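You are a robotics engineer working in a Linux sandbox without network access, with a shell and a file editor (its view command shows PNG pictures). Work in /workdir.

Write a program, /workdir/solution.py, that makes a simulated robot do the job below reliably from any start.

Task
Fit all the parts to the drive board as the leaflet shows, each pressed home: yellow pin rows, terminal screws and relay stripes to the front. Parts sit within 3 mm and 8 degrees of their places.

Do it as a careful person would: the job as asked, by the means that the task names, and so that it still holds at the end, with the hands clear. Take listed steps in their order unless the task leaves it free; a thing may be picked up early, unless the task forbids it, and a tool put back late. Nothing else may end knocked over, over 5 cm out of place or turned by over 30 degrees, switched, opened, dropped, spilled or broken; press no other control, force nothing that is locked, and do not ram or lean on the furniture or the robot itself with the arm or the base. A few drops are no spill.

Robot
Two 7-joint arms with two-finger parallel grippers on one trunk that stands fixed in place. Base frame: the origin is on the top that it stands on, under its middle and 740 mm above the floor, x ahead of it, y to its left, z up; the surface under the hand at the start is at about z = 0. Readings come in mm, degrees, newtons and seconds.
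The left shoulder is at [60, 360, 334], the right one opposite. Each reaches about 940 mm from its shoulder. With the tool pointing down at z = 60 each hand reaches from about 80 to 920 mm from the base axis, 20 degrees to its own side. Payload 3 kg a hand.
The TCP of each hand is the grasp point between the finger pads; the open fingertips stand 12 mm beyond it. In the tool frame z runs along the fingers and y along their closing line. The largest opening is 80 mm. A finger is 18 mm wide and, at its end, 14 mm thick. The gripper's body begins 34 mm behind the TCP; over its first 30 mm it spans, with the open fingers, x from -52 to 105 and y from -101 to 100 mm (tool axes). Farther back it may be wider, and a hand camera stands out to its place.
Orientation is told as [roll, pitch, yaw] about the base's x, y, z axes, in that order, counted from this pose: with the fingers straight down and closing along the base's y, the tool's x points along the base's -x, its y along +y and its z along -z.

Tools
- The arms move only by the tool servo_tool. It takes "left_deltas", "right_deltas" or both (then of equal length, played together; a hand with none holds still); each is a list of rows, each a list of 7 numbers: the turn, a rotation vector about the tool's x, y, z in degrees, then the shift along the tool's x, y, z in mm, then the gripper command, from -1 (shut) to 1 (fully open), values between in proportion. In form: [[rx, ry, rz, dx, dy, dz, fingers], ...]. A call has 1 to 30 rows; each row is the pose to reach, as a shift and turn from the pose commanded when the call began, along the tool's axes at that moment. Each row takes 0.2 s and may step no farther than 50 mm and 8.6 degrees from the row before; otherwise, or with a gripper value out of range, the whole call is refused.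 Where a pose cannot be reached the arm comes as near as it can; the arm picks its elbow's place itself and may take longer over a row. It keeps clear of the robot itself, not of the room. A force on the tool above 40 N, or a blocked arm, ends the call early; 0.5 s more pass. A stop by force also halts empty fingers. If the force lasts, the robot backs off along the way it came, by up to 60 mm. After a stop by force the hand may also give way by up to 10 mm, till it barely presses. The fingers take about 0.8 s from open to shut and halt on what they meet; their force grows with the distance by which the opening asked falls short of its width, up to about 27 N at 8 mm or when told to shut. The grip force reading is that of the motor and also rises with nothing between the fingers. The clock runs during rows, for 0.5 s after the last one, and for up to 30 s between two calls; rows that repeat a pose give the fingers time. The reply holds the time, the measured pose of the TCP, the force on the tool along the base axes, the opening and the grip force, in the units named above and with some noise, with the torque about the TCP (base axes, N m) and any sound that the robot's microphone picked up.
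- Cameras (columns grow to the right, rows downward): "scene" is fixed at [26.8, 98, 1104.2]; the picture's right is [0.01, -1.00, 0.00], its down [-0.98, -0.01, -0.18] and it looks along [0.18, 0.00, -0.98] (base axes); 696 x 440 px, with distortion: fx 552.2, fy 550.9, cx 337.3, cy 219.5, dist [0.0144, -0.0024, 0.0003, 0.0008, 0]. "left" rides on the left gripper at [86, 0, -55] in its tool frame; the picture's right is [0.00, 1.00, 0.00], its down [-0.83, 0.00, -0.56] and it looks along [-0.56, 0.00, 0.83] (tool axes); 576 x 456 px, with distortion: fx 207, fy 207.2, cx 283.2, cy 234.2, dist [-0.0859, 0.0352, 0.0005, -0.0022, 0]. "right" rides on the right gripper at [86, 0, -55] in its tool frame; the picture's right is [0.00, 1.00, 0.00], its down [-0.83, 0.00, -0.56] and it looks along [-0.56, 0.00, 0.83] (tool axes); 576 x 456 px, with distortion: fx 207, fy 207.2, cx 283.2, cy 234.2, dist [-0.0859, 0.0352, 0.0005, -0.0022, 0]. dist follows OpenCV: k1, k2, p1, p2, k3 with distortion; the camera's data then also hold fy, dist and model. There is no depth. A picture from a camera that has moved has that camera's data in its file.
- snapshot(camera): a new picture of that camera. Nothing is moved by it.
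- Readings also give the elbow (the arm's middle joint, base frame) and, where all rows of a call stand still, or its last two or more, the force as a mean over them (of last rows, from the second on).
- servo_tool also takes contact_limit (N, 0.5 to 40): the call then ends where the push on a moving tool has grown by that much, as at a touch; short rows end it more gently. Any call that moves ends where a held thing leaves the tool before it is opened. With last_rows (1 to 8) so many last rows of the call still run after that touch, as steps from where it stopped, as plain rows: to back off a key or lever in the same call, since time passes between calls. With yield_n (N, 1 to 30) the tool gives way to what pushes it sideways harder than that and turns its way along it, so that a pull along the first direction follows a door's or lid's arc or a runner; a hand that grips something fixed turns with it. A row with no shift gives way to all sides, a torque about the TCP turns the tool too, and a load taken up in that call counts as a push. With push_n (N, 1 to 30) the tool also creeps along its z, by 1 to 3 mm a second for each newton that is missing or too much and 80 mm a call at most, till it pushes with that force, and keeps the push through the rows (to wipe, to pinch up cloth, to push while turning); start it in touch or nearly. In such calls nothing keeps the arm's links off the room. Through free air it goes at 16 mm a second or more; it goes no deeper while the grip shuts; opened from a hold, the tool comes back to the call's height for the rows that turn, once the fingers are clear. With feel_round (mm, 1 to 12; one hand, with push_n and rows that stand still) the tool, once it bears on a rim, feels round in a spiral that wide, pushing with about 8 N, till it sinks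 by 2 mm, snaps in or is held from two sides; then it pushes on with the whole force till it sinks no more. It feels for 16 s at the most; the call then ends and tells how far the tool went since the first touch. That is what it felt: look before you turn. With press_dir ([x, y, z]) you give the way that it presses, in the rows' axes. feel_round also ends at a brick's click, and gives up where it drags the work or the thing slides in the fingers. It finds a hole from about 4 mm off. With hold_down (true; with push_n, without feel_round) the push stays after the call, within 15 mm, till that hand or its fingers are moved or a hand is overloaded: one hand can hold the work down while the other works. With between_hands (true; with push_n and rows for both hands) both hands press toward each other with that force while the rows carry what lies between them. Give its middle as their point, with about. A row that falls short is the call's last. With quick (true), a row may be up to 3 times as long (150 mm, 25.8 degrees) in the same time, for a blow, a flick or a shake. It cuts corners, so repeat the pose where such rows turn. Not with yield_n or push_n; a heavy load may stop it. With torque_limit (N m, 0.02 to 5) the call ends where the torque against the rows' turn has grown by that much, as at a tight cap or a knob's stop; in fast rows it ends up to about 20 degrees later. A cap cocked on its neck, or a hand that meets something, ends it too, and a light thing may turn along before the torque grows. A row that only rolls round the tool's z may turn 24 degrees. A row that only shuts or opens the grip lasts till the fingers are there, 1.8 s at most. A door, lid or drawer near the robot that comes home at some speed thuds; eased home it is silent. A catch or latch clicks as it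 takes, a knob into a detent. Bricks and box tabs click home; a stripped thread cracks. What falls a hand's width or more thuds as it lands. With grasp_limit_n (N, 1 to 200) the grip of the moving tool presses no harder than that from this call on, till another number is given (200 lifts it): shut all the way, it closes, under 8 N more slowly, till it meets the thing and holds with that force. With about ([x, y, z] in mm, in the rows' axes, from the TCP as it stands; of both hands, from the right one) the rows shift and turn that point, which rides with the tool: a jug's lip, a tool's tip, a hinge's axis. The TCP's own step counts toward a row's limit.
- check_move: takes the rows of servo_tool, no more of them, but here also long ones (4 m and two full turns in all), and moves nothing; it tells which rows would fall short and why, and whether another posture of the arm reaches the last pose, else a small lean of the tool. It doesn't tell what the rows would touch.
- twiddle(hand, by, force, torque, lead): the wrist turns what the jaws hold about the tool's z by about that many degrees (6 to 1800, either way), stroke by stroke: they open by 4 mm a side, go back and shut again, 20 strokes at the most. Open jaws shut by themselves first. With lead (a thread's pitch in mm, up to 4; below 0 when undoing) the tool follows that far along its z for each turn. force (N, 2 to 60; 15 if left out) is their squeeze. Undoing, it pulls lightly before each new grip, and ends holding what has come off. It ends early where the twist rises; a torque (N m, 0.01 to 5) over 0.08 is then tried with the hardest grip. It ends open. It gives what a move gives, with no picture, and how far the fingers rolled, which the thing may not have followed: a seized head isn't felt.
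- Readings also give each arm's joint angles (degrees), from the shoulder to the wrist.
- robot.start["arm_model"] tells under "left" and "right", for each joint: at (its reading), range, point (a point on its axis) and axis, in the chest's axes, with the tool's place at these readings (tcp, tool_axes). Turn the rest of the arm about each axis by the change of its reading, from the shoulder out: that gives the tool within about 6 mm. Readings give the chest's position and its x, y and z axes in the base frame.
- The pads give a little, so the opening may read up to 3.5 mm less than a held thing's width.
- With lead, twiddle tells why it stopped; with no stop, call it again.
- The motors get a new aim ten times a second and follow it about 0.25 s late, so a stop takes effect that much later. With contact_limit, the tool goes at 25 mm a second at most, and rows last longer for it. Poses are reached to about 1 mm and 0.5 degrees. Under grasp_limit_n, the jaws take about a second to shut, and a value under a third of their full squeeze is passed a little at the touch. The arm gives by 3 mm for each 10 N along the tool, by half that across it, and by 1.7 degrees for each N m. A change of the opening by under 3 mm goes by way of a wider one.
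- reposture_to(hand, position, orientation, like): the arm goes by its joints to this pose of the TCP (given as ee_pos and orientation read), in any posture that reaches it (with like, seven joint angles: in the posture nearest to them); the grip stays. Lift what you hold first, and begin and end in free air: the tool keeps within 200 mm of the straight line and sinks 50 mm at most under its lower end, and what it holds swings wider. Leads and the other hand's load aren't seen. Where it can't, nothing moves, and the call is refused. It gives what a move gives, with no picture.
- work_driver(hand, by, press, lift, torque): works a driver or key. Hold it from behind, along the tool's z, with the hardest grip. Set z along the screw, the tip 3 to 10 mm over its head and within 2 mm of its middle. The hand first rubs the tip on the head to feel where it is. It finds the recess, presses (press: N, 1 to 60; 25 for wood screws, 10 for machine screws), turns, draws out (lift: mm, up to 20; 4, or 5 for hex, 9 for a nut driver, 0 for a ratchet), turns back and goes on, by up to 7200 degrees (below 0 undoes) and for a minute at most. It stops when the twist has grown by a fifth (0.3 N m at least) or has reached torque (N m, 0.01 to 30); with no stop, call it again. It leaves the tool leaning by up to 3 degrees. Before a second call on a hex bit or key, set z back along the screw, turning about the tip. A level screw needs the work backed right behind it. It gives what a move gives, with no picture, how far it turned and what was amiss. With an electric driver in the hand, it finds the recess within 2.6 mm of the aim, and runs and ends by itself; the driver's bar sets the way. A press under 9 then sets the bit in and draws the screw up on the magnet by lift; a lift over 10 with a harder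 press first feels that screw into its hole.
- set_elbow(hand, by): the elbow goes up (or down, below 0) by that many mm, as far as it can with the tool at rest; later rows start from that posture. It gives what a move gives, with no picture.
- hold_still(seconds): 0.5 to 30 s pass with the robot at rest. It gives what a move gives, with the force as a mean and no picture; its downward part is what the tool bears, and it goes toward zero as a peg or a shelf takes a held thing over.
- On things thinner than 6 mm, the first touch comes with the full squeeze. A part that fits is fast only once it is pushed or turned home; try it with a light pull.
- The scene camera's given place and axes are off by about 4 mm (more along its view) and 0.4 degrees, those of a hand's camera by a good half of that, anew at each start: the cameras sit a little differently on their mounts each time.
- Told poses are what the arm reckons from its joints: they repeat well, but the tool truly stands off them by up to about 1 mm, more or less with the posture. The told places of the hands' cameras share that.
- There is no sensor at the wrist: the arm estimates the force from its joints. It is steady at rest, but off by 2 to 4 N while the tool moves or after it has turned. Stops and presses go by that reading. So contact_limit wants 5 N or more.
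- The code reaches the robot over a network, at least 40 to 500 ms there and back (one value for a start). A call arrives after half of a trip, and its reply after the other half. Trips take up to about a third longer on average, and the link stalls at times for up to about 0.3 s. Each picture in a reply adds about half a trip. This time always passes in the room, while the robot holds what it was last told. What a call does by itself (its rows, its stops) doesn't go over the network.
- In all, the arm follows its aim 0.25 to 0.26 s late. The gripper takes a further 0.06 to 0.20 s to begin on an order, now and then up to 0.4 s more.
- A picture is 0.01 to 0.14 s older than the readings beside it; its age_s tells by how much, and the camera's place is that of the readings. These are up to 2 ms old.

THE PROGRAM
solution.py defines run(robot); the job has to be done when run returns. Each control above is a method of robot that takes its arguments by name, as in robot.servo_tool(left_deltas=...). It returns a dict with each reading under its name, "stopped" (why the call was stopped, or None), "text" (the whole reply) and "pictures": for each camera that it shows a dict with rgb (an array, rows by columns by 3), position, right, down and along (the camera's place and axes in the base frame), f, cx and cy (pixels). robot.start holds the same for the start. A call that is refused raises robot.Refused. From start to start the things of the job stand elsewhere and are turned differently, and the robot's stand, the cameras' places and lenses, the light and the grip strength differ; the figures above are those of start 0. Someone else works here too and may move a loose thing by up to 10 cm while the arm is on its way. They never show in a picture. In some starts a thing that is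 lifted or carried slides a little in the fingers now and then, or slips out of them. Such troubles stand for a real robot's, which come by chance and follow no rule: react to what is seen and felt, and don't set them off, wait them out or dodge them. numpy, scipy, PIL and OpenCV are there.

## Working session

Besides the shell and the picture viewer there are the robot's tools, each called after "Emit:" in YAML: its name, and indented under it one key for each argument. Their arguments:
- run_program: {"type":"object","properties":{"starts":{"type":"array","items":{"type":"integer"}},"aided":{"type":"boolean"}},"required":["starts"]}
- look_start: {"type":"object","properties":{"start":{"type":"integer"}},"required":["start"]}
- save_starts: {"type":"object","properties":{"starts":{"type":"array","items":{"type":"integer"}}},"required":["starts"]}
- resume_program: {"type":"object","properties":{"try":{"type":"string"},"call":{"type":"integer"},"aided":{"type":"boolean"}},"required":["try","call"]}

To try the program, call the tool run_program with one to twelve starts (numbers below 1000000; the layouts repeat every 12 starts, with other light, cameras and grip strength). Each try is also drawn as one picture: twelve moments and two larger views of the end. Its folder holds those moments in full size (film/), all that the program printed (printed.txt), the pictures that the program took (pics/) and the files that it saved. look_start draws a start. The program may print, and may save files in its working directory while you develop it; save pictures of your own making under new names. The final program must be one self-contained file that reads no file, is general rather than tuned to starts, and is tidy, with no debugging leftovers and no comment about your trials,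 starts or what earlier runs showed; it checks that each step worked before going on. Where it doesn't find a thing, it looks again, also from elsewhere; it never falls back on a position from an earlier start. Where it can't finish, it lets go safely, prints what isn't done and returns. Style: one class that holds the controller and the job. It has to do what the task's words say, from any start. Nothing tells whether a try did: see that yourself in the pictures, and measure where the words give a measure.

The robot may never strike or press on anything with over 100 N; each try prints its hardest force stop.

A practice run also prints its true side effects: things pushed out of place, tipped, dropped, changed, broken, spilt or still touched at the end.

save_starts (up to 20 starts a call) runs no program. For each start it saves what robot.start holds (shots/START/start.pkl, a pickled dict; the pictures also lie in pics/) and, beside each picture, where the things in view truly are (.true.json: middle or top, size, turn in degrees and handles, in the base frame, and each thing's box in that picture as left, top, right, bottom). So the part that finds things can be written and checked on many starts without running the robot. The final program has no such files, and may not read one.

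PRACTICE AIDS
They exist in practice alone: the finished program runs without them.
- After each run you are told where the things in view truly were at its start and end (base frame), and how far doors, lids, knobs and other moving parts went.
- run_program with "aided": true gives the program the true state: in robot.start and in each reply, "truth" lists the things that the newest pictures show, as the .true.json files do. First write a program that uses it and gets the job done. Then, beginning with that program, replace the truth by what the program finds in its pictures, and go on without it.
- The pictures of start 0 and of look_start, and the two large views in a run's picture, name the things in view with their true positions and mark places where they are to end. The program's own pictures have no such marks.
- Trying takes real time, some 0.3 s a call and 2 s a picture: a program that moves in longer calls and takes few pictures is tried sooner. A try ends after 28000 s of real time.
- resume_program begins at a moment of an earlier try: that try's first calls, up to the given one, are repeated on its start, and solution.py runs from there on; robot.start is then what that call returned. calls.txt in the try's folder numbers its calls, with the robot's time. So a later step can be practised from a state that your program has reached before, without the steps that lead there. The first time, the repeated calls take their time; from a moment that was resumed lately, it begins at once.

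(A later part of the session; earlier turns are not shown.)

```bash
cd /workdir; cat src/f_room.py src/g_grasps.py
```

```text
# ---------------------------------------------------------------- the table and what stands on it

MAP_STEP = 4.
TALLEST = 280
PARTS_HEIGHT = 44
PAD_HEIGHT = 14.5
WALL_GAP = 15.


def table_cells(height, step=MAP_STEP):
    """A level grid of points over all that the arms can reach."""
    return plane(shift(400, 100, height), 520, 900, step)


def disc(width, step=MAP_STEP):
    return cv2.getStructuringElement(cv2.MORPH_ELLIPSE, (int(width / step) | 1,) * 2)


def opened(mask, width, step=MAP_STEP):
    """The mask without what is narrower than a width."""
    return cv2.morphologyEx(mask.astype(np.uint8), cv2.MORPH_OPEN, disc(width, step)) > 0


def closed(mask, width, step=MAP_STEP):
    return ~opened(~mask, width, step)


def pieces(mask):
    """The connected pieces of a mask, the largest first."""
    labels, count = ndimage.label(mask)
    return [labels == k + 1 for k in np.argsort(-np.bincount(labels.ravel())[1:])]


def rectangle(points):
    """The pose and the half sizes of the least level rectangle round some points, its long side along x."""
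    (x, y), size, angle = cv2.minAreaRect(points[:, :2].astype(np.float32))
    return shift(x, y, 0) @ turn(Z, angle + 90 * (size[0] < size[1])), np.sort(size)[::-1] / 2


def block_over(points, top, rim=0.):
    pose, (x, y) = rectangle(points)
    return boxes_of([(-x - rim, x + rim, -y - rim, y + rim, 0, top)], pose)


def masked(view, boxes, spheres=()):
    """The view without what some boxes and the arms' spheres hide."""
    eye, rays = view.pose[:3, 3], unit(view.lens.rays[2::4, 2::4] @ view.pose[:3, :3].T)
    hidden = np.isfinite(ray_reach(eye, rays, boxes))
    for centres in spheres:
        tangents = np.sqrt(np.abs(dot(centres - eye, centres - eye) - (SPHERE_RADIUS + 6) ** 2))
        hidden |= (rays @ (centres - eye).T > tangents).any(-1)
    hidden = cv2.resize(hidden.astype(np.float32), view.lens.size) > 0
    return Record(**{**vars(view), 'clear': view.clear * ~hidden})


def tints(view):
    """How blue, how green and how light each pixel is."""
    a, b, light = hue_of(blurred(view.rgb.astype(np.float32), 1.))
    return -a - b, b / 2 - .75 * a, light


def share(views, pictures, points, unseen=0.):
    """At each point of a grid, the mean of the pictures that show it, near ones weighing more."""
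    total, weight = 1e-12 * unseen, 1e-12
    for view, picture in zip(views, pictures):
        pixels = project(view, points)
        near = in_sight(view, pixels) / dot(points - view.pose[:3, 3], points - view.pose[:3, 3])
        total, weight = total + near * sample(picture.astype(np.float32), pixels), weight + near
    return total / weight


def table_tints(views):
    """The views' tints, told from the table's, which is the bluest of the large pale surfaces that a camera sees."""
    blue, green, light = np.stack([tints(view) for view in views], 1)
    pale = (np.abs(green) < .045) & (blue < .24) & (light > 1.7) & np.array([view.clear > 0 for view in views])
    for hand in {view.hand for view in views}:
        own = np.array([view.hand == hand for view in views])
        table = pale[own] & (blue[own] > np.percentile(blue[own][pale[own]], 92) - .05)
        blue[own] -= np.median(blue[own][table])
        green[own] -= np.median(green[own][table])
    return zip(blue, green, light)


def table_pictures(views):
    """Where each view shows the bare table."""
    pictures = []
    for blue, green, light in table_tints(views):
        alike = (blue > -.055) & (blue < .13) & (np.abs(blurred(green, 1.5)) < .022)
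        even = cv2.morphologyEx(light, cv2.MORPH_GRADIENT, disc(3, 1)) < .22
        pictures.append(opened(alike & even, 7, 1))
    return pictures


def find_walls(views):
    """The table, and walls just beyond its far edge and its ends."""
    cells = table_cells(0)
    table = opened(share(views, table_pictures(views), cells) > .5, 30)
    xs, ys = cells[0, table.sum(0) * MAP_STEP > 50, 0], cells[table.sum(1) * MAP_STEP > 100, 0, 1]
    far, left, right = xs.max(initial=650) + 8, ys.max(initial=520), ys.min(initial=-760) - 18
    cells = plane(shift(350, left + 4, 0), 200, 14, .5)
    blue = np.median(share(views, [tints(view)[0] for view in views], cells), 1)
    left = cells[ndimage.gaussian_filter1d(blue, 3, order=1).argmax(), 0, 1] + 1.3
    return boxes_of([(-900, 1500, -1500, left, -200, 0), (far, 1500, -1500, 1500, 0, 2000),
                     (-900, 1500, left + WALL_GAP, 1500, -200, 2000), (-900, 1500, -1500, right, 0, 2000)])


def find_board(views):
    """The rough pose of the one green face of the board's size, or None."""
    cells = table_cells(BOARD_HEIGHT)
    green = share(views, [tints(view)[1] > .08 for view in views], cells) > .5
    for piece in pieces(opened(closed(green, 24), 60)):
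        pose, half = rectangle(cells[piece])
        if np.abs(half - BOARD_HALF).max() < 12:
            return shift(0, 0, BOARD_HEIGHT) @ pose @ turn(Z, 180 * (pose[0, 1] < 0))
    return None


def find_pads(views):
    """The pink foam pads."""
    pictures = [(green < -.018) & (green > -.13) & (blue < -.04) & (blue > -.45) for blue, green, _ in table_tints(views)]
    cells, pads = table_cells(PAD_HEIGHT), []
    for piece in pieces(opened(closed(share(views, pictures, cells) > .4, 30), 100)):
        near = plane(shift(cells[piece].mean(0)), 130, 130, 1.)
        pink = share(views, pictures, near)
        pink = opened(closed(opened(pink > .65 * np.median(pink[70:190, 70:190]), 9, 1), 40, 1), 40, 1)
        pads += [block_over(near[piece], PAD_HEIGHT, -1.) for piece in pieces(pink)[:1]]
    return joined(*pads)


def covered(cells, boxes, rim):
    """Which points of a grid lie within a rim of some boxes."""
    return (sphere_gaps(cells, rim, boxes) <= 0).any(-1)


def blocks_over(points, top):
    """Boxes that cover a patch of points closely."""
    pose, half = rectangle(points)
    local = carry(inverse(pose), points)[:, :2]
    if np.linalg.norm(local[:, None] - CORNERS[::2, :2] * half, axis=-1).min(0).max() < 70:
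        return block_over(points, top, 2)
    return joined(blocks_over(points[local[:, 0] < 0], top), blocks_over(points[local[:, 0] >= 0], top))


def lean_of(views, details, foot):
    """How far the front of a wide thing leans back for each mm of height: where the views agree on its print."""
    front = table_cells(0)[foot.any(1), foot.argmax(1)[foot.any(1)]]
    leans, heights = np.arange(0, .6, .04), np.arange(30., 200, 4)[:, None, None]
    agreement = [np.mean(share(views, details, front + heights * (Z + lean * X)) ** 2) for lean in leans]
    return leans[np.argmax(agreement)] if max(agreement) > 1.3 * np.median(agreement) else 0.


def find_clutter(views, known):
    """Boxes, layer on layer, round whatever else hides the table from the views and is larger than a part."""
    views = [masked(view, known) for view in views]
    pictures, cells, layer = table_pictures(views), table_cells(1), 40
    details = [blurred(light, 1.) - blurred(light, 6.) for _, _, light in map(tints, views)]

    def hidden(height):
        return share(views, pictures, table_cells(height), unseen=height == 0) < .27

    table = cells[opened(share(views, pictures, cells) > .5, 30)]
    on_table = ((cells >= table.min(0) - (0, 100, 0)) & (cells <= table.max(0) + (300, 100, 0))).all(-1)
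    feet = hidden(0) & on_table & ~covered(cells, known, 20)
    standing = ndimage.binary_propagation(opened(feet, 38) & hidden(layer), mask=opened(feet, 38))
    wide = [foot for foot in pieces(opened(standing, 100)) if foot.any(1).sum() * MAP_STEP > 350]
    wide, boxes = [(foot, lean_of(views, details, foot)) for foot in wide], []
    for height in range(0, TALLEST, layer):
        if height > layer:
            standing &= closed(hidden(height), 30)
        for foot, lean in wide:
            edge = ndimage.binary_dilation(foot, iterations=8) & feet
            standing &= ~edge | (edge.cumsum(1) * MAP_STEP > .9 * lean * height)
        boxes += [blocks_over(cells[piece], height + layer) for piece in pieces(opened(standing, 10))]
    return joined(*boxes)


def find_bare(views, pads, others):
    """Points of the table and of the pads round which the ground is even."""
    rough = [cv2.morphologyEx(tints(view)[2], cv2.MORPH_GRADIENT, disc(3, 1)) > .25 for view in views]
    levels = []
    for height in (0, PAD_HEIGHT):
        cells = table_cells(height)
        even = cv2.erode((share(views, rough, cells, unseen=1) < .25).astype(np.uint8), disc(44)) > 0
        levels.append(cells[::4, ::4][even[::4, ::4] & (cells[::4, ::4, 0] > 140)])
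    return (levels[0][~covered(levels[0], joined(pads, others), 45)],
            levels[1][covered(levels[1], (pads[0], pads[1] - (25, 25, 0)), 1)])


def sightings(views, board, hiding):
    """For each kind of part, the spots where the views agree on a small patch of its colours, and how plainly."""
    step, heights = 2.5, np.array([3, 10, 17, 24, 31])
    cells = plane(shift(board[0, 3] + 20, board[1, 3] - 60, 0), 320, 500, step)
    totals = np.full((len(heights), *cells.shape[:2], len(COLOURS)), -.04, np.float32)
    weights = np.full_like(totals[..., :1], .02)
    for view in views:
        view, away = masked(view, hiding), cells - view.pose[:3, 3]
        evidence = np.dstack(colour_evidence(blurred(view.rgb, .6), view.rgb[view.clear > 0]))
        for total, weight, height in zip(totals, weights, heights):
            pixels = project(view, cells + height * Z)
            near = (in_sight(view, pixels) * (1e5 / dot(away, away)) ** 2)[..., None].astype(np.float32)
            total += near * sample(evidence, pixels)
            weight += near
    layers = np.array([blurred(layer, 1.1) for layer in totals / weights])
    best, found = layers.max(0), {}
    ends = [(turn(Z, angle)[:2, 0] * 32 / step).round().astype(int) for angle in range(0, 180, 30)]
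    lines = np.max([np.minimum(np.roll(best, end, (0, 1)), np.roll(best, -end, (0, 1))) for end in ends], 0)
    for name in LOOKS:
        first, second = model_of(name).colours[:2]
        plainness = np.minimum((best - lines)[..., first], 1 + cv2.dilate((best - lines)[..., second], disc(22, step)))
        plainness = blurred(plainness, model_of(name).radius / 4 / step)
        peaks = (plainness == cv2.dilate(plainness, disc(30, step))) & (plainness > .6)
        found[name] = cells[peaks] + heights[layers[:, peaks, first].argmax(0), None] * Z, plainness[peaks]
    ends = carry(board, np.array(list(itertools.product((-133, 133), range(-77, 78, 22), [0]))))
    points, plainness = found['black relay']  # it doesn't stand out on the dark ends of the board's base plate
    return {**found, 'black relay': (np.r_[points, ends], np.r_[plainness, np.full(len(ends), 1.5)])}


# ---------------------------------------------------------------- ways to hold a part

HOVER = 30.  # how far over its place a part is taken up or brought in
FINGER_CORNERS = np.array([(-9, 0, FINGER_END, 1), (9, 0, FINGER_END, 1)], np.float32)
HAND_CORNERS = np.array([pose @ (*corner * half, 1) for pose, half in zip(*HAND_BODY) for corner in CORNERS], np.float32)


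@functools.lru_cache(2)
def grasps_of(name):
    """Poses of the tool in a part's frame that hold it, with the width and the weakness of each.

    Those that are turned alike share a number, their way. The lever is how far the hold is off the part's axis.
    """
    model, found = model_of(name), []
    for side in (shift(model.middle) @ pose for pose in (turn(Z, 90), np.eye(4), turn(X, 90))):
        low, high = (bound(carry(inverse(side), model.corners), 1) for bound in (np.min, np.max))
        cells = plane(turn(X, 90), model.radius, model.radius, .8).reshape(-1, 3)
        over = ((cells[:, None] >= low) & (cells[:, None] <= high))[..., ::2].all(-1)
        cells, over = cells[over.any(1)].astype(np.float32), over[over.any(1)]
        faces = np.where(over, np.array([high[:, 1], -low[:, 1]], np.float32)[:, None], -99).max(-1)[:, None]
        for angle in range(0, 360, 5):
            across, _, along = carry(turn(Y, -angle), cells).astype(np.float32).T
            places = plane(shift(0, 0, along.min() + 2) @ turn(X, 90), np.abs(across).max() + 7, 12, 1.)[:, ::2]
            places = places.reshape(-1, 3).astype(np.float32)
            within = np.minimum(9 - np.abs(across - places[:, :1]), FINGER_END - along + places[:, 2:])
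            reach = np.where(within > -1.5, faces, -99).max(-1)
            touch = np.clip(within / 2 + .25, 0, 1) * ((faces > reach[..., None] - .8).all(0) & (along > places[:, 2:] - 6))
            firm = touch.sum(1) > 7
            places, reach, touch = places[firm], reach[:, firm], touch[firm]
            places[:, 1] = (reach[0] - reach[1]) / 2
            lever = np.linalg.norm(carry(side, touch @ cells / touch.sum(1)[:, None])[:, :2], axis=1)
            for flip in (0, 180):
                poses = np.tile(turn(Z, flip), (len(places), 1, 1))
                poses[:, :3, 3] = places
                found.append(dict(poses=side @ turn(Y, angle) @ poses, width=reach.sum(0), lever=lever,
                                  weakness=15 / np.sqrt(touch.sum(1)), way=np.full(len(places), len(found))))
    return Record(**{key: np.concatenate([some[key] for some in found]).astype(np.float32) for key in found[0]})


@functools.cache
def landings_of(name):
    """Ways to set a part down: the direction that is up when it is let go, and the one when it has come to rest."""
    model = model_of(name)
    corners = model.corners.reshape(-1, 3) - model.centre

    def settled(up):
        for _ in range(60):
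            ups = unit(up + .03 * SIGHTS)
            up = ups[(ups @ corners.T).min(1).argmax()]
        return (model.rests @ up).argmax()

    landings = [(up, up) for index, up in enumerate(model.rests)
                if all(settled(unit(up + .1 * way)) == index for way in (X, Y, Z, -X, -Y, -Z))]
    for axis in (X, Y, -X, -Y):
        ups = [turn(axis, angle)[2, :3] for angle in range(0, 140, 5)]
        ends = [settled(up) for up in ups]
        landings += [(ups[k - 2], model.rests[ends[k - 2]]) for k in range(4, len(ups))
                     if ends[k - 4] == ends[k - 1] != ends[k]]
    return sorted(landings, key=lambda landing: -landing[0][2] - 2 * landing[1][2])


def site_of(model, pose, obstacles, in_socket=False, skew=0):
    """A place of a part, with the cost of each grasp there as far as it is known.

    With a skew, the grasps are turned about the upright by that angle and take the part by its corners.
    """
    grasps, corners = grasps_of(model.name), carry(pose, model.corners.reshape(-1, 3))
    pose = about(carry(pose, model.centre), turn(Z, skew)) @ pose
    ups = np.einsum('i,nij->nj', pose[2].astype(np.float32), grasps.poses)
    usable = (ups[:, 2] < -.33) & ((FINGER_CORNERS @ ups.T).min(0) > corners[:, 2].min() - 1)
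    usable[usable] = (HAND_CORNERS @ ups[usable].T).min(0) > 1
    costs = (np.arccos(np.clip(-ups[:, 2], -1, 1)) / .8) ** 2 + grasps.lever / (4 if in_socket else 30) + abs(skew) / 30
    return Record(pose=pose, corners=corners, obstacles=within_reach(obstacles, pose[:3, 3], 230), grasps=grasps,
                  costs=np.where(usable, costs, np.inf).astype(np.float16), openings=np.zeros(len(costs), np.float16),
                  in_socket=in_socket, skew=skew, strains={})


def finger_gap(tools, openings, obstacles):
    """For N poses of the tool, each with its own opening, the gap between the fingers and some boxes."""
    poses, halves = finger_boxes(0)
    poses = np.tile(poses, (len(tools), 1, 1, 1))
    poses[..., 1, 3] += np.sign(poses[..., 1, 3]) * openings[:, None] / 2
    return box_gap(tools[:, None] @ poses, halves, obstacles, 3)


def check_room(site, index):
    """Adds the want of room to the costs of some grasps at a site, and chooses how far the fingers open."""
    tools = site.pose @ site.grasps.poses[index]
    near, raised = within_reach(site.obstacles, site.pose[:3, 3], 110), shift(0, 0, 3) @ tools

    def cost(gap, least, ample, weight):
        return np.where(gap < least, np.inf, weight * np.maximum(1 - gap / ample, 0) ** 2)

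    spans = 2 * np.abs(site.corners @ tools[:, :3, 1].T - dot(tools[:, :3, 1], tools[:, :3, 3])).max(0)
    openings = spans + np.array([(7, 5) if site.in_socket else (11, 7, 4)]).T
    open_costs = [cost(finger_gap(raised, opening, near), .6, 3, 4) + .5 * k ** 2 for k, opening in enumerate(openings)]
    site.openings[index] = np.choose(np.argmin(open_costs, 0), openings)
    site.costs[index] += (np.min(open_costs, 0) + cost(tool_gap(tools, HAND_BODY, site.obstacles, 12), 1.5, 12, 3)
                          + cost(finger_gap(tools, site.grasps.width[index], near), .1, 3, .5))


def approach(site, index):
    """The tool's pose over a site and at it."""
    tool = site.pose @ site.grasps.poses[index]
    tool[:3, :3] = Rotation.from_matrix(tool[:3, :3]).as_matrix()
    return shift(HOVER * unit(Z - tool[:3, 1] * tool[2, 1])) @ tool, tool
```

```bash
cd /workdir; cat src/h_motion.py
```

```text
# ---------------------------------------------------------------- the controller and the job

PARKED = np.array([0., -15., 0., 85., 0., 110., 0.])
JOINT_REACH = np.radians([800., 800., 550., 550., 280., 280., 130.])  # how far a degree of each joint moves the hand
FREE_AIR = 52.  # the gap that the hand keeps when the arm goes by its joints
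BODY_GAP = 38.  # the gap that the robot keeps to itself
GIVE = .15  # how far the arm gives across the tool for each newton; along the tool it is twice that
SURE = 3.  # the merit of a find that is beyond doubt
SEARCH = ((0, 0), (1.5, 0), (-1.5, 0), (0, 1.2), (0, -1.2), (3, 0), (-3, 0))  # along the pads, and across them


class Setback(Exception):
    """A step that could not be done as planned."""


class Assembler:
    """Finds the parts and fits them, with one arm at work at a time while the other is parked."""

    def __init__(self, robot):
        self.robot, self.reading = robot, robot.start
        self.random = np.random.default_rng(0)
        self.arms = [Record(name=hand, frame=np.eye(4), mount=np.eye(4), calibrated=False, offsets=[],
                            opening=self.reading[hand + '_grip_width'], held=None,
                            lens=lens_of(robot.start['pictures'][hand])) for hand in HANDS]
        for self.arm in self.arms:
            self.arm.aim, self.arm.rest = self.tool(), self.joints()
        self.fixed = joined(FIXED_PARTS, boxes_of([(-45, 45, -30, 30, -50, 10)],
                                                  camera_pose(robot.start['pictures']['scene'])))
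        self.walls = self.clutter = self.supports = NO_BOXES
        self.board, self.last_sound = None, ''
        self.things, self.lost_at, self.mistakes = [], {}, {name: [] for name in LOOKS}

    # ------------------------------------------------------------ readings and clearances

    def tool(self):
        """The measured pose of the working hand."""
        pose = shift(np.array(self.reading[self.arm.name + '_ee_pos']))
        angles = self.reading[self.arm.name + '_orientation']
        pose[:3, :3] = Rotation.from_euler('xyz', angles, degrees=True).as_matrix()
        return self.arm.frame @ pose @ DOWN

    def joints(self):
        return np.array(self.reading[self.arm.name + '_joint angles'], float)

    def width(self):
        return self.reading[self.arm.name + '_grip_width']

    def obstacles(self, *but):
        """All that stands in the room, but for some things."""
        return joined(self.fixed, self.walls, self.clutter, self.supports,
                      *[thing.boxes for thing in self.things if not any(thing is other for other in but)])

    def riding(self):
        """The working hand with what it holds, in the tool's frame."""
        held = self.arm.held
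        hand = hand_boxes(round(max(self.arm.opening, self.width())))
        return joined(hand, placed(held.pose, held.model.boxes)) if held else hand

    def slack(self, arm, joints):
        """For N postures, the room that an arm's links have beyond their margins."""
        other = self.arms[arm is self.arms[0]]
        other_tool, other_centres = (a[0] for a in arm_shape(other.name, other.rest))
        tools, centres = arm_shape(arm.name, joints)
        links = centres[:, SPHERE_LINK >= 1], SPHERE_RADIUS[SPHERE_LINK >= 1]
        body = joined(placed(other_tool, HAND_BODY), ARM_FEET)
        to_body = np.min([sphere_gaps(*links, body).min((1, 2)), tool_gap(tools, HAND_BODY, body, 60) + 12,
                          spheres_gap(*links, other_centres, SPHERE_RADIUS), own_gap(tools, centres),
                          hand_to_spheres(tools, HAND_BODY, other_centres, SPHERE_RADIUS)], 0)
        to_room = sphere_gaps(*links, joined(self.fixed, self.walls, self.clutter, self.supports)).min((1, 2))
        return np.minimum(to_body - BODY_GAP, to_room - 14)

    def ease(self, arm, joints, poses):
        """For N postures, how easily the arm follows the tool through some poses, and the postures it ends in.

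        The ease is below zero where it can't follow.
        """
        track, keeps_up = followed(arm.name, joints, between(poses, 20., 7.))
        slack = self.slack(arm, track.reshape(-1, 7)).reshape(len(joints), -1).min(1)
        return np.where(keeps_up, np.minimum(slack, joint_room(track).min((1, 2)) - 1), -99), track[:, -1]

    def postures_at(self, arm, pose):
        """The postures in which an arm can hold a pose and the effort of each, the easiest first."""
        joints = postures(arm.name, pose)
        joints = joints[::len(joints) // 60 + 1]
        ease = np.minimum(self.slack(arm, joints), joint_room(joints).min(1)) if len(joints) else np.zeros(0)
        joints, ease = joints[ease > 0], ease[ease > 0]
        effort = strain(joints, ease) + .25 * np.linalg.norm(joints - self.reading[arm.name + '_joint angles'], axis=1)
        return joints[np.argsort(effort)], np.sort(effort)

    def effort(self, arm, pose):
        return self.postures_at(arm, pose)[1].min(initial=np.inf)

    def postures_for(self, arm, poses):
        """The postures from which an arm can pass through some poses and the strain of each, the easiest first."""
        ends = self.postures_at(arm, poses[-1])[0]
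        ends = np.concatenate([ends[:3], ends[3:30:3]])
        if not len(ends):
            return ends, np.zeros(0)
        ease, joints = self.ease(arm, ends, [poses[-1], *poses[::-1]])
        joints, strains = joints[ease > 0], strain(ends, ease)[ease > 0]
        return joints[np.argsort(strains)], np.sort(strains)

    def ways_out(self, pose, bends=16):
        """Ways that lead from a pose to where the hand is well clear of everything, the short and straight first."""
        riding, obstacles = self.riding(), self.obstacles()
        if tool_gap(pose[None], riding, obstacles, FREE_AIR + 1)[0] > FREE_AIR:
            yield [pose]
            return
        leans = [Z + turn(Z, angle)[:3, 0] * lean for lean in (.5, 1.2, 3) for angle in range(0, 360, 30)]
        tools = np.array([[shift(way * length) @ pose for length in range(0, 250, 10)]
                          for way in unit(np.array([Z, Z - pose[:3, 2], *leans]))])
        gaps = tool_gap(tools.reshape(-1, 4, 4), riding, obstacles, FREE_AIR + 1).reshape(len(tools), -1)
        gaps[np.minimum.accumulate(gaps, 1) < np.minimum(gaps[:, :1] - .5, 5)] = -np.inf
        ends = (gaps > FREE_AIR).argmax(1)
        for index in np.argsort(ends + 2 * (np.arange(len(ends)) > 0)):
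            if ends[index]:
                yield [pose, tools[index, ends[index]]]
        for index in self.random.choice(np.argsort(-gaps[:, 5])[:12], bends):
            bend = tools[index, 5] @ nudge(self.random.normal(size=6) * (12, 12, 20, 0, 0, 0))
            if tool_gap(bend[None], riding, obstacles)[0] > 10 and self.is_clear([pose, bend]):
                yield from ([pose, *way] for way in itertools.islice(self.ways_out(bend, 0), 3))

    # ------------------------------------------------------------ moving

    def slide(self, *goals, step=30., rest=0, **options):
        """Moves the tool along straight lines. With a contact limit, it tells whether the tool met something."""
        arm = self.arm
        poses = list(between([arm.aim, *(goals or [arm.aim])], step, 6.))
        poses += poses[-1:] * rest
        for first in range(0, len(poses), 28):
            moves = inverse(arm.aim) @ poses[first:first + 28]
            rows = np.array([[*rotation_vector(move), *move[:3, 3], min(arm.opening / 40 - 1, 1)] for move in moves])
            self.reading = self.robot.servo_tool(**{arm.name + '_deltas': rows.tolist()}, **options)
            arm.aim = self.tool() if self.reading['stopped'] else arm.aim @ moves[-1]
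            self.last_sound = self.reading.get('heard') or self.last_sound
            if self.reading['stopped']:
                if 'contact_limit' not in options:
                    raise Setback(f"the {arm.name} arm stopped: {self.reading['stopped']}")
                return True
        return False

    def is_clear(self, way):
        """Whether the hand keeps a gap along a way, which may be narrow only toward a narrow end."""
        tools = np.array([way[0], *between(way, 6., 3.)])
        gaps = tool_gap(tools, self.riding(), self.obstacles(), 12)
        steps = np.arange(len(gaps))
        return (gaps >= np.minimum(np.minimum(gaps[0] + steps, gaps[-1] + steps[::-1]) - 2, 10)).all()

    def ways_to(self, goal, detours):
        """Clear ways of the tool to a pose: straight, over the top, and by some detours, the short ones first."""
        aim, ways = self.arm.aim, []
        for number, lift in enumerate([0, 25, 60, *self.random.uniform(0, 70, detours)]):
            a, b = (shift(0, 0, max(aim[2, 3], goal[2, 3]) + lift - end[2, 3]) @ end for end in (aim, goal))
            bend = about(a[:3, 3], turn(Z, self.random.uniform(-175, 175))) @ a
            bend[:2, 3] = (a + b)[:2, 3] / 2 + self.random.normal(size=2) * 50
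            ways.append([aim, a, b, goal] if number < 3 else [aim, a, bend, b, goal])
        ways[3:] = sorted(ways[3:], key=lambda way: np.sum([difference(*step) for step in zip(way, way[1:])]))
        return filter(self.is_clear, [[aim, goal], *ways])

    def go(self, *poses):
        """Brings the tool to the first of some poses, in a posture from which it can follow the others.

        A part is carried low and slowly, and swung by the joints only where nothing else will do.
        """
        arm, goal, way, present = self.arm, poses[0], None, np.inf
        for way in itertools.islice(self.ways_to(goal, 100 if arm.held else 0), 30 if arm.held else 1):
            ease, end = self.ease(arm, self.joints()[None], [*way, *poses[1:]])
            if ease[0] > 0:
                present = 0 if arm.held else strain(end, ease)[0]
                break
        way = (present > 45 and self.go_round(poses, easier_than=present - 35)) or (present < np.inf and way)
        if not way:
            raise Setback(f'the {arm.name} arm finds no way there')
        if way[1:]:
            self.slide(*way[1:], step=16 if arm.held else 30)
        for _ in range(2):
            if max(difference(arm.aim, self.tool())) < 2:
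                return
            arm.aim = self.tool()
            if max(difference(arm.aim, goal)) < 10:
                self.slide(goal)
            else:
                break
        raise Setback(f'the {arm.name} arm fell short')

    def go_round(self, poses, easier_than):
        """Brings the arm by its joints to free air near the first of some poses, if that suits them better.

        Returns the rest of the way, or None.
        """
        for way in itertools.islice(self.ways_out(poses[0]), 4 if easier_than < np.inf else 30):
            joints, strains = self.postures_for(self.arm, [*way[::-1], *poses[1:]])
            if any(self.swing(posture) for posture in joints[strains < easier_than][:2]):
                return way[::-1]
        return None

    def swing(self, posture):
        """Brings the arm to a posture through free air; tells whether there was a way."""
        arm = self.arm
        present = self.ease(arm, self.joints()[None], [arm.aim, arm.aim])[0][0]
        exits = ((way, *self.ease(arm, self.joints()[None], [arm.aim, *way])) for way in self.ways_out(arm.aim))
        for way, _, (last,) in itertools.islice((e for e in exits if e[1][0] >= min(present, 0) - 3), 2):
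            route = self.route(last, posture)
            if route:
                break
        else:
            return False
        if way[1:]:
            self.slide(*way[1:])
        for start, node in zip([last, *route], route):
            steps = np.linspace(start, node, int(np.abs((node - start)[:6]).max() // 50) + 2)
            for step in zip(steps, steps[1:]):
                self.reposture(*step)
        return True

    def reposture(self, start, goal, splits=2):
        """Moves the arm by its joints; a move that is refused is tried again in two halves."""
        arm = self.arm
        pose = arm_shape(arm.name, goal)[0][0] @ DOWN
        angles = Rotation.from_matrix(pose[:3, :3]).as_euler('xyz', degrees=True)
        try:
            self.reading = self.robot.reposture_to(hand=arm.name, position=pose[:3, 3].tolist(),
                                                   orientation=angles.tolist(), like=goal.tolist())
        except self.robot.Refused as refusal:
            if not splits:
                raise Setback(f'the {arm.name} arm did not move: {refusal}') from None
            self.reposture(start, (start + goal) / 2, splits - 1)
            return self.reposture((start + goal) / 2, goal, splits - 1)
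        arm.aim = self.tool() if self.reading['stopped'] else arm.frame @ pose @ DOWN
        if self.reading['stopped']:
            raise Setback(f"the {arm.name} arm stopped: {self.reading['stopped']}")

    def route(self, start, goal):
        """Postures that lead from one to another in straight moves of the joints; none if no way is found."""
        riding, obstacles, ends = self.riding(), self.obstacles(), np.array([start, goal])

        def room(joints, gap):
            tools = arm_shape(self.arm.name, joints)[0]
            return np.min([self.slack(self.arm, joints) - 8, tool_gap(tools, riding, obstacles, gap + 1) - gap,
                           -100 * tools[:, 2, 2] - 35, joints[:, 1] + 40], 0)

        def free(a, b):
            way = np.linspace(a, b, int(np.linalg.norm((b - a) * JOINT_REACH) / 15) + 2)
            away = np.linalg.norm((way[:, None] - ends) * JOINT_REACH, axis=-1)
            allowed = np.minimum(0, (tight + away / 25).min(1))
            return all((room(way[::every], 40) >= allowed[::every]).all() for every in (8, 1))

        tight = np.minimum(room(ends, 40), 0) - 1
        if free(start, goal):
            return [goal]
        trees = [[[start]], [[goal]]]
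        for attempt in range(300):
            mine, other = trees[attempt % 2], trees[1 - attempt % 2]
            aim = self.random.dirichlet((1, 1, 1)) @ [start, goal, PARKED]
            aim = np.clip(aim + self.random.normal(size=7) * min(50, 5 + attempt / 3), JOINT_LOW + 8, JOINT_HIGH - 8)
            branch = min(mine, key=lambda way: np.linalg.norm((way[-1] - aim) * JOINT_REACH))
            nodes = branch[-1] + np.outer((1, .5, .2), aim - branch[-1])
            node = next((node for node in nodes[room(nodes, FREE_AIR) > 0] if free(branch[-1], node)), None)
            if node is None:
                continue
            mine.append(branch + [node])
            twin = min(other, key=lambda way: np.linalg.norm((way[-1] - node) * JOINT_REACH))
            if free(node, twin[-1]):
                way, short, at = (mine[-1] + twin[::-1])[::-1 if attempt % 2 else 1], [], 0
                while at < len(way) - 1:
                    at = next(k for k in range(len(way) - 1, at, -1) if k == at + 1 or free(way[at], way[k]))
                    short.append(way[at])
                return short
        return []

    def park(self):
        if np.abs(self.joints() - PARKED).max() > 15 and not self.swing(PARKED):
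            raise Setback(f'the {self.arm.name} arm finds no way to its parking place')
        self.arm.rest = self.joints()

    def use(self, arm):
        if arm is not self.arm:
            self.park()
            self.arm = arm
```

```bash
cd /workdir; cat src/i_look.py src/j_plan.py
```

```text
    # ------------------------------------------------------------ looking

    def snapshot(self, picture=None):
        """A view from the working hand's camera."""
        arm = self.arm
        picture = picture or self.robot.snapshot(camera=arm.name)['pictures'][arm.name]
        told = camera_pose(picture)
        arm.offsets.append((told - inverse(arm.frame) @ self.tool() @ CAMERA)[:3, 3])
        told = shift(-np.mean(arm.offsets, 0)) @ told
        view = Record(hand=arm.name, rgb=np.ascontiguousarray(picture['rgb']), lens=arm.lens, told=told,
                      pose=arm.frame @ told @ arm.mount, clear=clear_of_hand(arm.lens, round(self.width())))
        spheres = [arm_shape(hand, self.reading[hand + '_joint angles'])[1][0] for hand in HANDS]
        return masked(view, FIXED_PARTS, spheres)

    def viewpoints(self, point, distance, earlier, field, lowest, subject):
        """Free poses of the tool whose camera shows a point, each with its worth, the best first."""
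        random, count = self.random, 1200
        angles = random.uniform((-180, -25, -25), (180, 38, 25), (count, 3))
        tools = np.tile(self.arm.aim, (count, 1, 1))
        tools[200:, :3, :3] = Rotation.from_euler('ZYX', angles[200:] * (1, -1, 1), True).as_matrix() @ DOWN[:3, :3]
        rays = unit(np.c_[random.uniform(-field, field, (count, 2)) * (1, .5) - (0, .3), np.ones(count)])
        sides = -np.einsum('nij,nj->ni', (tools @ CAMERA)[:, :3, :3], rays)
        distances = distance * (1 + .7 * random.random(count) ** 3)
        tools[:, :3, 3] += point + sides * distances[:, None] - (tools @ CAMERA)[:, :3, 3]
        gaps = tool_gap(tools, hand_boxes(0), self.obstacles(), 40)
        usable = (sides[:, 2] > np.sin(np.radians(lowest))) & (gaps > 14)
        tools, sides, distances, gaps = tools[usable], sides[usable], distances[usable], gaps[usable]
        spots = point + np.array([(7, 0, 1), (-7, 0, 1), (0, 7, 1), (0, -7, 1), (0, 0, 4)])[:, None]
        shown = (ray_reach(spots, sides + 0 * spots, self.obstacles(subject)) > distances).mean(0)
        seen_from = np.array([-Z] + [unit(view.pose[:3, 3] - point) for view in earlier])
        novelty = np.minimum(np.degrees(np.arccos(np.clip(sides @ seen_from.T, -1, 1))).min(1), 65)
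        worth = novelty + 100 * shown + gaps / 2 - 80 * distances / distance
        return [(tools[index], worth[index]) for index in np.argsort(-worth) if shown[index] > .3]

    def look_at(self, point, distance, earlier=(), field=.75, lowest=30, subject=None, arms=None):
        """A view of a point from about a distance, from a side that earlier views haven't shown.

        The point is seen within a field about the picture's clear middle, from higher than the lowest angle.
        """
        viewpoints, choices = self.viewpoints(point, distance, earlier, field, lowest, subject), []
        for arm in arms or [self.arm]:
            costs = ((.4 * self.effort(arm, tool) + 12 * (arm is not self.arm) - worth, arm, tool)
                     for tool, worth in viewpoints)
            choices += itertools.islice((choice for choice in costs if choice[0] < np.inf), 40)
        for _, arm, tool in sorted(choices, key=lambda choice: choice[0])[:8]:
            with contextlib.suppress(Setback):
                self.use(arm)
                arm.opening = 0.
                self.go(tool)
                return self.snapshot()
        raise Setback('no camera can get a view')

    def arms_for(self, point):
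        """Both arms, first the one that reaches a point more easily."""
        def awkwardness(arm):
            reach = np.linalg.norm((point - carry(MIRROR[arm.name], SHOULDER))[:2])
            return max(3 * (260 - reach), reach - 700, 0) + 15 * (arm is not self.arm)
        return sorted(self.arms, key=awkwardness)

    def sweep(self, xs, ys, height):
        """Views from a height, over as many points of a grid as the cameras can get at."""
        views, points = [], [np.array([x, y, height - 100.]) for x in xs for y in ys]
        while points:
            nearest = np.argmin([np.linalg.norm(point - self.arm.aim[:3, 3])
                                 + 1e4 * (self.arms_for(point)[0] is not self.arm) for point in points])
            point = points.pop(nearest)
            for aim, distance, lowest in ((point, 100, 80), (point * (1, 1, 0) + 10 * Z, .9 * height, 40)):
                with contextlib.suppress(Setback):
                    self.use(self.arms_for(point)[0])
                    views.append(self.look_at(aim, distance, field=.1, lowest=lowest))
                    break
        return views

    def calibrate(self):
        """Sets the working arm and its camera right by the board's print; the first arm sets the board right."""
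        arm, views = self.arm, []
        for number, aim in enumerate(3 * [(-55, -35), (-50, 30), (0, 0), (50, 35), (55, -30)] * 2):
            with contextlib.suppress(Setback):
                views.append(self.look_at(carry(self.board, (*aim, 24)), 98, views, field=.3, lowest=48))
            if number % 10 == 9:
                told_aim = inverse(arm.frame) @ arm.aim
                for reach in (16, 4, 3):
                    arm.frame, arm.mount, agreed = calibration(views, self.board, reach)
                    if not any(other.calibrated for other in self.arms):
                        level = shift(*arm.frame[:2, 3], 0) @ turn(Z, rotation_vector(arm.frame)[2])
                        self.board, arm.frame = inverse(level) @ self.board, inverse(level) @ arm.frame
                    for view in views:
                        view.pose = arm.frame @ view.told @ arm.mount
                arm.aim, arm.calibrated = arm.frame @ told_aim, agreed >= 50
                if arm.calibrated:
                    return
        raise Setback(f"the {arm.name} camera cannot read the board's print")

    def map_table(self, views):
        for view in views:
            arm = self.arms[HANDS.index(view.hand)]
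            view.pose = arm.frame @ view.told @ arm.mount
        self.walls, self.pads = find_walls(views), find_pads(views)
        self.supports = joined(self.pads, placed(self.board, joined(BOARD_BOXES, SOCKET_BOXES)))
        walls = tuple(array[1:] for array in self.walls)
        self.clutter = find_clutter(views, joined(FIXED_PARTS, walls, self.supports))
        self.bare = find_bare(views, self.pads, joined(FIXED_PARTS, walls, self.supports, self.clutter))

    def overview(self):
        """Maps the room from high above."""
        views = []
        for self.arm in self.arms:
            views.append(self.snapshot(self.robot.start['pictures'][self.arm.name]))
        self.walls = find_walls(views)
        for self.arm in self.arms:
            self.arm.opening = 0.
            self.slide(shift(0, 0, max(TALLEST + 70 - self.arm.aim[2, 3], 0)) @ self.arm.aim, rest=3)
            self.park()
            views.append(self.snapshot())
        self.walls = find_walls(views)
        far, left = (self.walls[0][k + 1, k, 3] - self.walls[1][k + 1, k] for k in (0, 1))
        self.clutter = boxes_of([(220, 1500, -1500, 1500, 0, TALLEST)])
        for height in (TALLEST + 130, TALLEST + 200):
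            views += self.sweep((220, far - 130), np.linspace(-330, left - 170, 4), height)
            self.board = find_board(views)
            if self.board is not None:
                break
        else:
            raise Setback('the drive board is not to be seen')
        self.map_table(views)
        return views

    def survey(self):
        """Maps the room, sets the cameras right, and maps it again from nearer, with the parts."""
        views = self.overview()
        self.clutter = joined(self.clutter, boxes_of([(100, 1500, -1500, 1500, 0, PARTS_HEIGHT)]))
        for arm in self.arms_for(self.arm.aim[:3, 3]):
            self.use(arm)
            self.calibrate()
        near = self.sweep_table()
        self.map_table(views + near)
        self.take_stock(near)

    def sweep_table(self, offset=0):
        x, y = self.board[:2, 3] + offset
        return self.sweep(x + np.array([-210, -40, 120]), y + np.array([-400, -230, -60, 110, 270]), 230)

    # ------------------------------------------------------------ keeping track of the parts

    def note(self, thing, pose, examined=False):
        """Notes where a thing is; till it is examined, it is given a wider berth."""
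        poses, halves = placed(pose, thing.model.boxes)
        thing.pose, thing.middle, thing.examined = pose, carry(pose, thing.model.middle), examined
        thing.boxes = poses, halves + (0 if examined else 5)

    def forget(self, thing, point):
        self.things = [other for other in self.things if other is not thing]
        self.lost_at[thing.model.name] = point

    def doubt(self, thing):
        self.mistakes[thing.model.name].append(thing.middle)
        self.forget(thing, thing.middle)

    def ground(self, point):
        return within_reach(joined(self.walls, self.supports, FIXED_PARTS), point, 60)

    def take_stock(self, views):
        """Notes those of the missing parts that some views show. A doubtful find gives way to a better one."""
        hiding, sockets = joined(self.fixed, self.clutter), placed(self.board, SOCKET_BOXES)
        finds = self.things

        def taken(point, things):
            return any(np.linalg.norm((point - thing.middle)[:2]) < .8 * thing.model.radius for thing in things)

        def wanting(name, things):
            return sum(socket.name == name for socket in SOCKETS) - sum(thing.model.name == name for thing in things)

        def best_finds(least_merit):
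            things = []
            for find in sorted(finds, key=lambda find: -find.merit):
                free = wanting(find.model.name, things) and not taken(find.middle, things)
                things += [find] if find.merit == np.inf or (free and find.merit > least_merit) else []
            return things

        for name, (points, plainness) in sightings(views, self.board, hiding).items():
            plainness -= 1.5 * covered(points, sockets, 10) + covered(points, self.clutter, 0)
            plainness -= 3 * sum(np.linalg.norm((points - spot)[:, :2], axis=1) < 20 for spot in self.mistakes[name])
            enough = len(finds) + 3 * wanting(name, best_finds(SURE))
            for index in np.argsort(-plainness)[:32]:
                point, sure = points[index], best_finds(SURE)
                if len(finds) >= enough and (plainness[index] < 1 or not wanting(name, sure)):
                    break
                showing = nearest_views(views, point, joined(hiding, self.walls, self.supports))
                if showing and not taken(point, best_finds(1.5 * SURE)):
                    fit = glimpsed(model_of(name), showing, point, self.ground(point), self.random)
                    finds.append(Record(model=fit.model, merit=fit.merit + plainness[index] / 2,
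                                        snapped=False, moves=0, presses=0, setbacks=0))
                    self.note(finds[-1], fit.pose)
        self.things = best_finds(1)

    def loose(self, socket):
        """The parts that are free for a socket. If none is known, it looks for one, near by and then all over."""
        name, others = socket.name, [other for other in SOCKETS if other.name == socket.name and other is not socket]
        for number in range(3):
            things = [thing for thing in self.things
                      if thing.model.name == name and not any(self.sits_in(thing, other) for other in others)]
            if name in self.lost_at:
                x, y, _ = self.lost_at.pop(name)
                self.take_stock(self.sweep((x - 70, x + 50), (y - 70, y + 70), 190))
            elif things:
                return things
            elif number < 2:
                self.take_stock(self.sweep_table(self.random.uniform(-40, 40, 2)))
        raise Setback(f'no {name} is to be seen')

    def examine(self, thing):
        """Finds a thing's pose from close by."""
        views, middle = [], thing.middle
        for count in (3, 5):
            while len(views) < count:
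                point = np.r_[middle[:2], max(middle[2], ground_under(middle, self.ground(middle)) + 4, 4)]
                views.append(self.look_at(point, 85, views, subject=thing, arms=self.arms))
            middle = glimpsed(thing.model, views[-4:], middle, self.ground(middle), self.random).middle
            fit = fitted(thing.model, views[-4:], middle, self.ground(middle), self.random, [thing.pose][:thing.moves])
            moved, middle = np.linalg.norm(fit.middle - middle), fit.middle
            quality = (fit.edges + fit.colour) * (1 if fit.edges > .6 and fit.amiss < 2 else .4)
            if quality < .3 or (quality > 1.2 and fit.rival < .87 and moved < 7):
                break
        if quality < 1:
            self.doubt(thing)
            raise Setback(f'the {thing.model.name} is not where it was seen')
        thing.merit = np.inf
        self.note(thing, fit.pose, examined=True)

    # ------------------------------------------------------------ planning

    def arm_cost(self, site, arm, index):
        key = arm.name, site.grasps.way[index]
        if key not in site.strains:
            site.strains[key] = self.postures_for(arm, approach(site, index))[1].min(initial=np.inf)
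        return max(site.strains[key] - 35, 0) / 35

    def transfer(self, start, goals, limit):
        """The best arm and grasp to take a part from a site to one of some others; None if it costs over the limit."""
        grasps, best = start.grasps, None
        for goal in goals:
            base = grasps.weakness + np.float32(np.dot(difference(start.pose, goal.pose), (1 / 150, 1 / 400)))
            left = np.flatnonzero(base + start.costs + goal.costs < limit)
            while len(left):
                costs = base[left] + start.costs[left] + goal.costs[left]
                left = left[np.argsort(costs)][:(costs < limit).sum()]
                if not len(left):
                    break
                unchecked = [site for site in (start, goal) if not site.openings[left[0]]]
                if unchecked:
                    check_room(unchecked[0], left[unchecked[0].openings[left] == 0][:250])
                    continue
                for arm in self.arms_for(start.pose[:3, 3]):
                    cost = costs.min() + .3 * (arm is not self.arm)
                    for site in (start, goal):
                        cost += self.arm_cost(site, arm, left[0]) if cost < limit else 0
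                    if cost < limit:
                        best, limit = Record(arm=arm, start=start, goal=goal, index=left[0], cost=cost), cost - .2
                left = left[grasps.way[left] != grasps.way[left[0]]]
        return best

    def bare_spots(self, thing, near):
        """Some roomy spots on the table and on the pads, not far from a point."""
        others = [other.boxes for other in self.things if other is not thing]
        spots, obstacles = [], joined(taller(self.obstacles(thing), PAD_HEIGHT + 1), *others)
        for level in self.bare:
            room = sphere_gaps(level * (1, 1, 0) + 15 * Z, 0, obstacles).min(-1)
            worth = np.where(room > 40, np.minimum(room, 120) - .15 * np.linalg.norm(level - near, axis=1), -np.inf)
            for _ in range(3):
                if worth.max(initial=-np.inf) > -np.inf:
                    spots.append(level[worth.argmax()])
                    worth[np.linalg.norm(level - spots[-1], axis=1) < 80] = -np.inf
        return spots

    def stops(self, thing, near):
        """Places where a part can be set down: its pose when it is let go and when it has come to rest."""
        model, spots, stops = thing.model, self.bare_spots(thing, near), []
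        for landing in landings_of(model.name):
            poses = [leaning(landing[1], Z) @ leaning(up, landing[1]) @ shift(-model.middle) for up in landing]
            poses = [shift(0, 0, -carry(pose, model.corners)[..., 2].min()) @ pose for pose in poses]
            places = [shift(spot) @ turn(Z, yaw) for spot in spots for yaw in range(0, 360, 45)]
            stops += [place @ poses for place in self.random.permutation(places)[:24]]
        return stops

    def plan(self, thing, socket):
        """The next move of a part: into its socket, or else to a stop on its way there."""
        model, obstacles, home = thing.model, self.obstacles(thing), self.home(socket)
        homes = [site_of(model, home @ twin, obstacles, in_socket=True) for twin in model.twins]
        stops = self.stops(thing, home[:3, 3])
        site = functools.lru_cache(200)(lambda stop, at_rest: site_of(model, stops[stop][at_rest], obstacles))

        def least_cost(pose):
            return 2 + 2 * thing.moves + (1.5 if pose[2, 2] > .7 else 6 if pose[2, 2] > -.7 else 15)

        def best_move(start, count, turned, limit):
            """The first move of a good way with up to so many stops; at the first one it is turned, or not."""
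            best = None if start.skew else self.transfer(start, homes, min(limit, 16))
            for stop, (_, pose) in enumerate(stops if count else ()):
                limit = min(limit, .85 * best.cost) if best else limit
                suits = {True: pose[2, 2] > start.pose[2, 2] + .4, False: pose[2, :3] @ start.pose[2, :3] > .75}
                if suits.get(turned, any(suits.values())) and limit > least_cost(pose) + 1:
                    move = self.transfer(start, [site(stop, 0)], min(limit - least_cost(pose), 20))
                    if move and move.cost + onward(stop, count - 1) < limit:
                        best, move.cost = move, move.cost + onward(stop, count - 1)
            return best

        @functools.cache
        def onward(stop, count):
            move = best_move(site(stop, 1), count, True, 50)
            return 2 + 2 * thing.moves + difference(*stops[stop])[1] / 20 + (move.cost if move else np.inf)

        starts = [site_of(model, thing.pose, obstacles, skew=skew) for skew in (0, 15, -15, 30, -30, 45, -45)]
        for count, start in itertools.product((1, 2, 3), starts):
            move = best_move(start, count, False if start.skew else None, 60)
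            if move:
                return move
        raise Setback(f'there is no way to take up the {model.name}')

    def home(self, socket):
        return self.board @ shift(socket.x, socket.y, socket.height - socket.depth)
```

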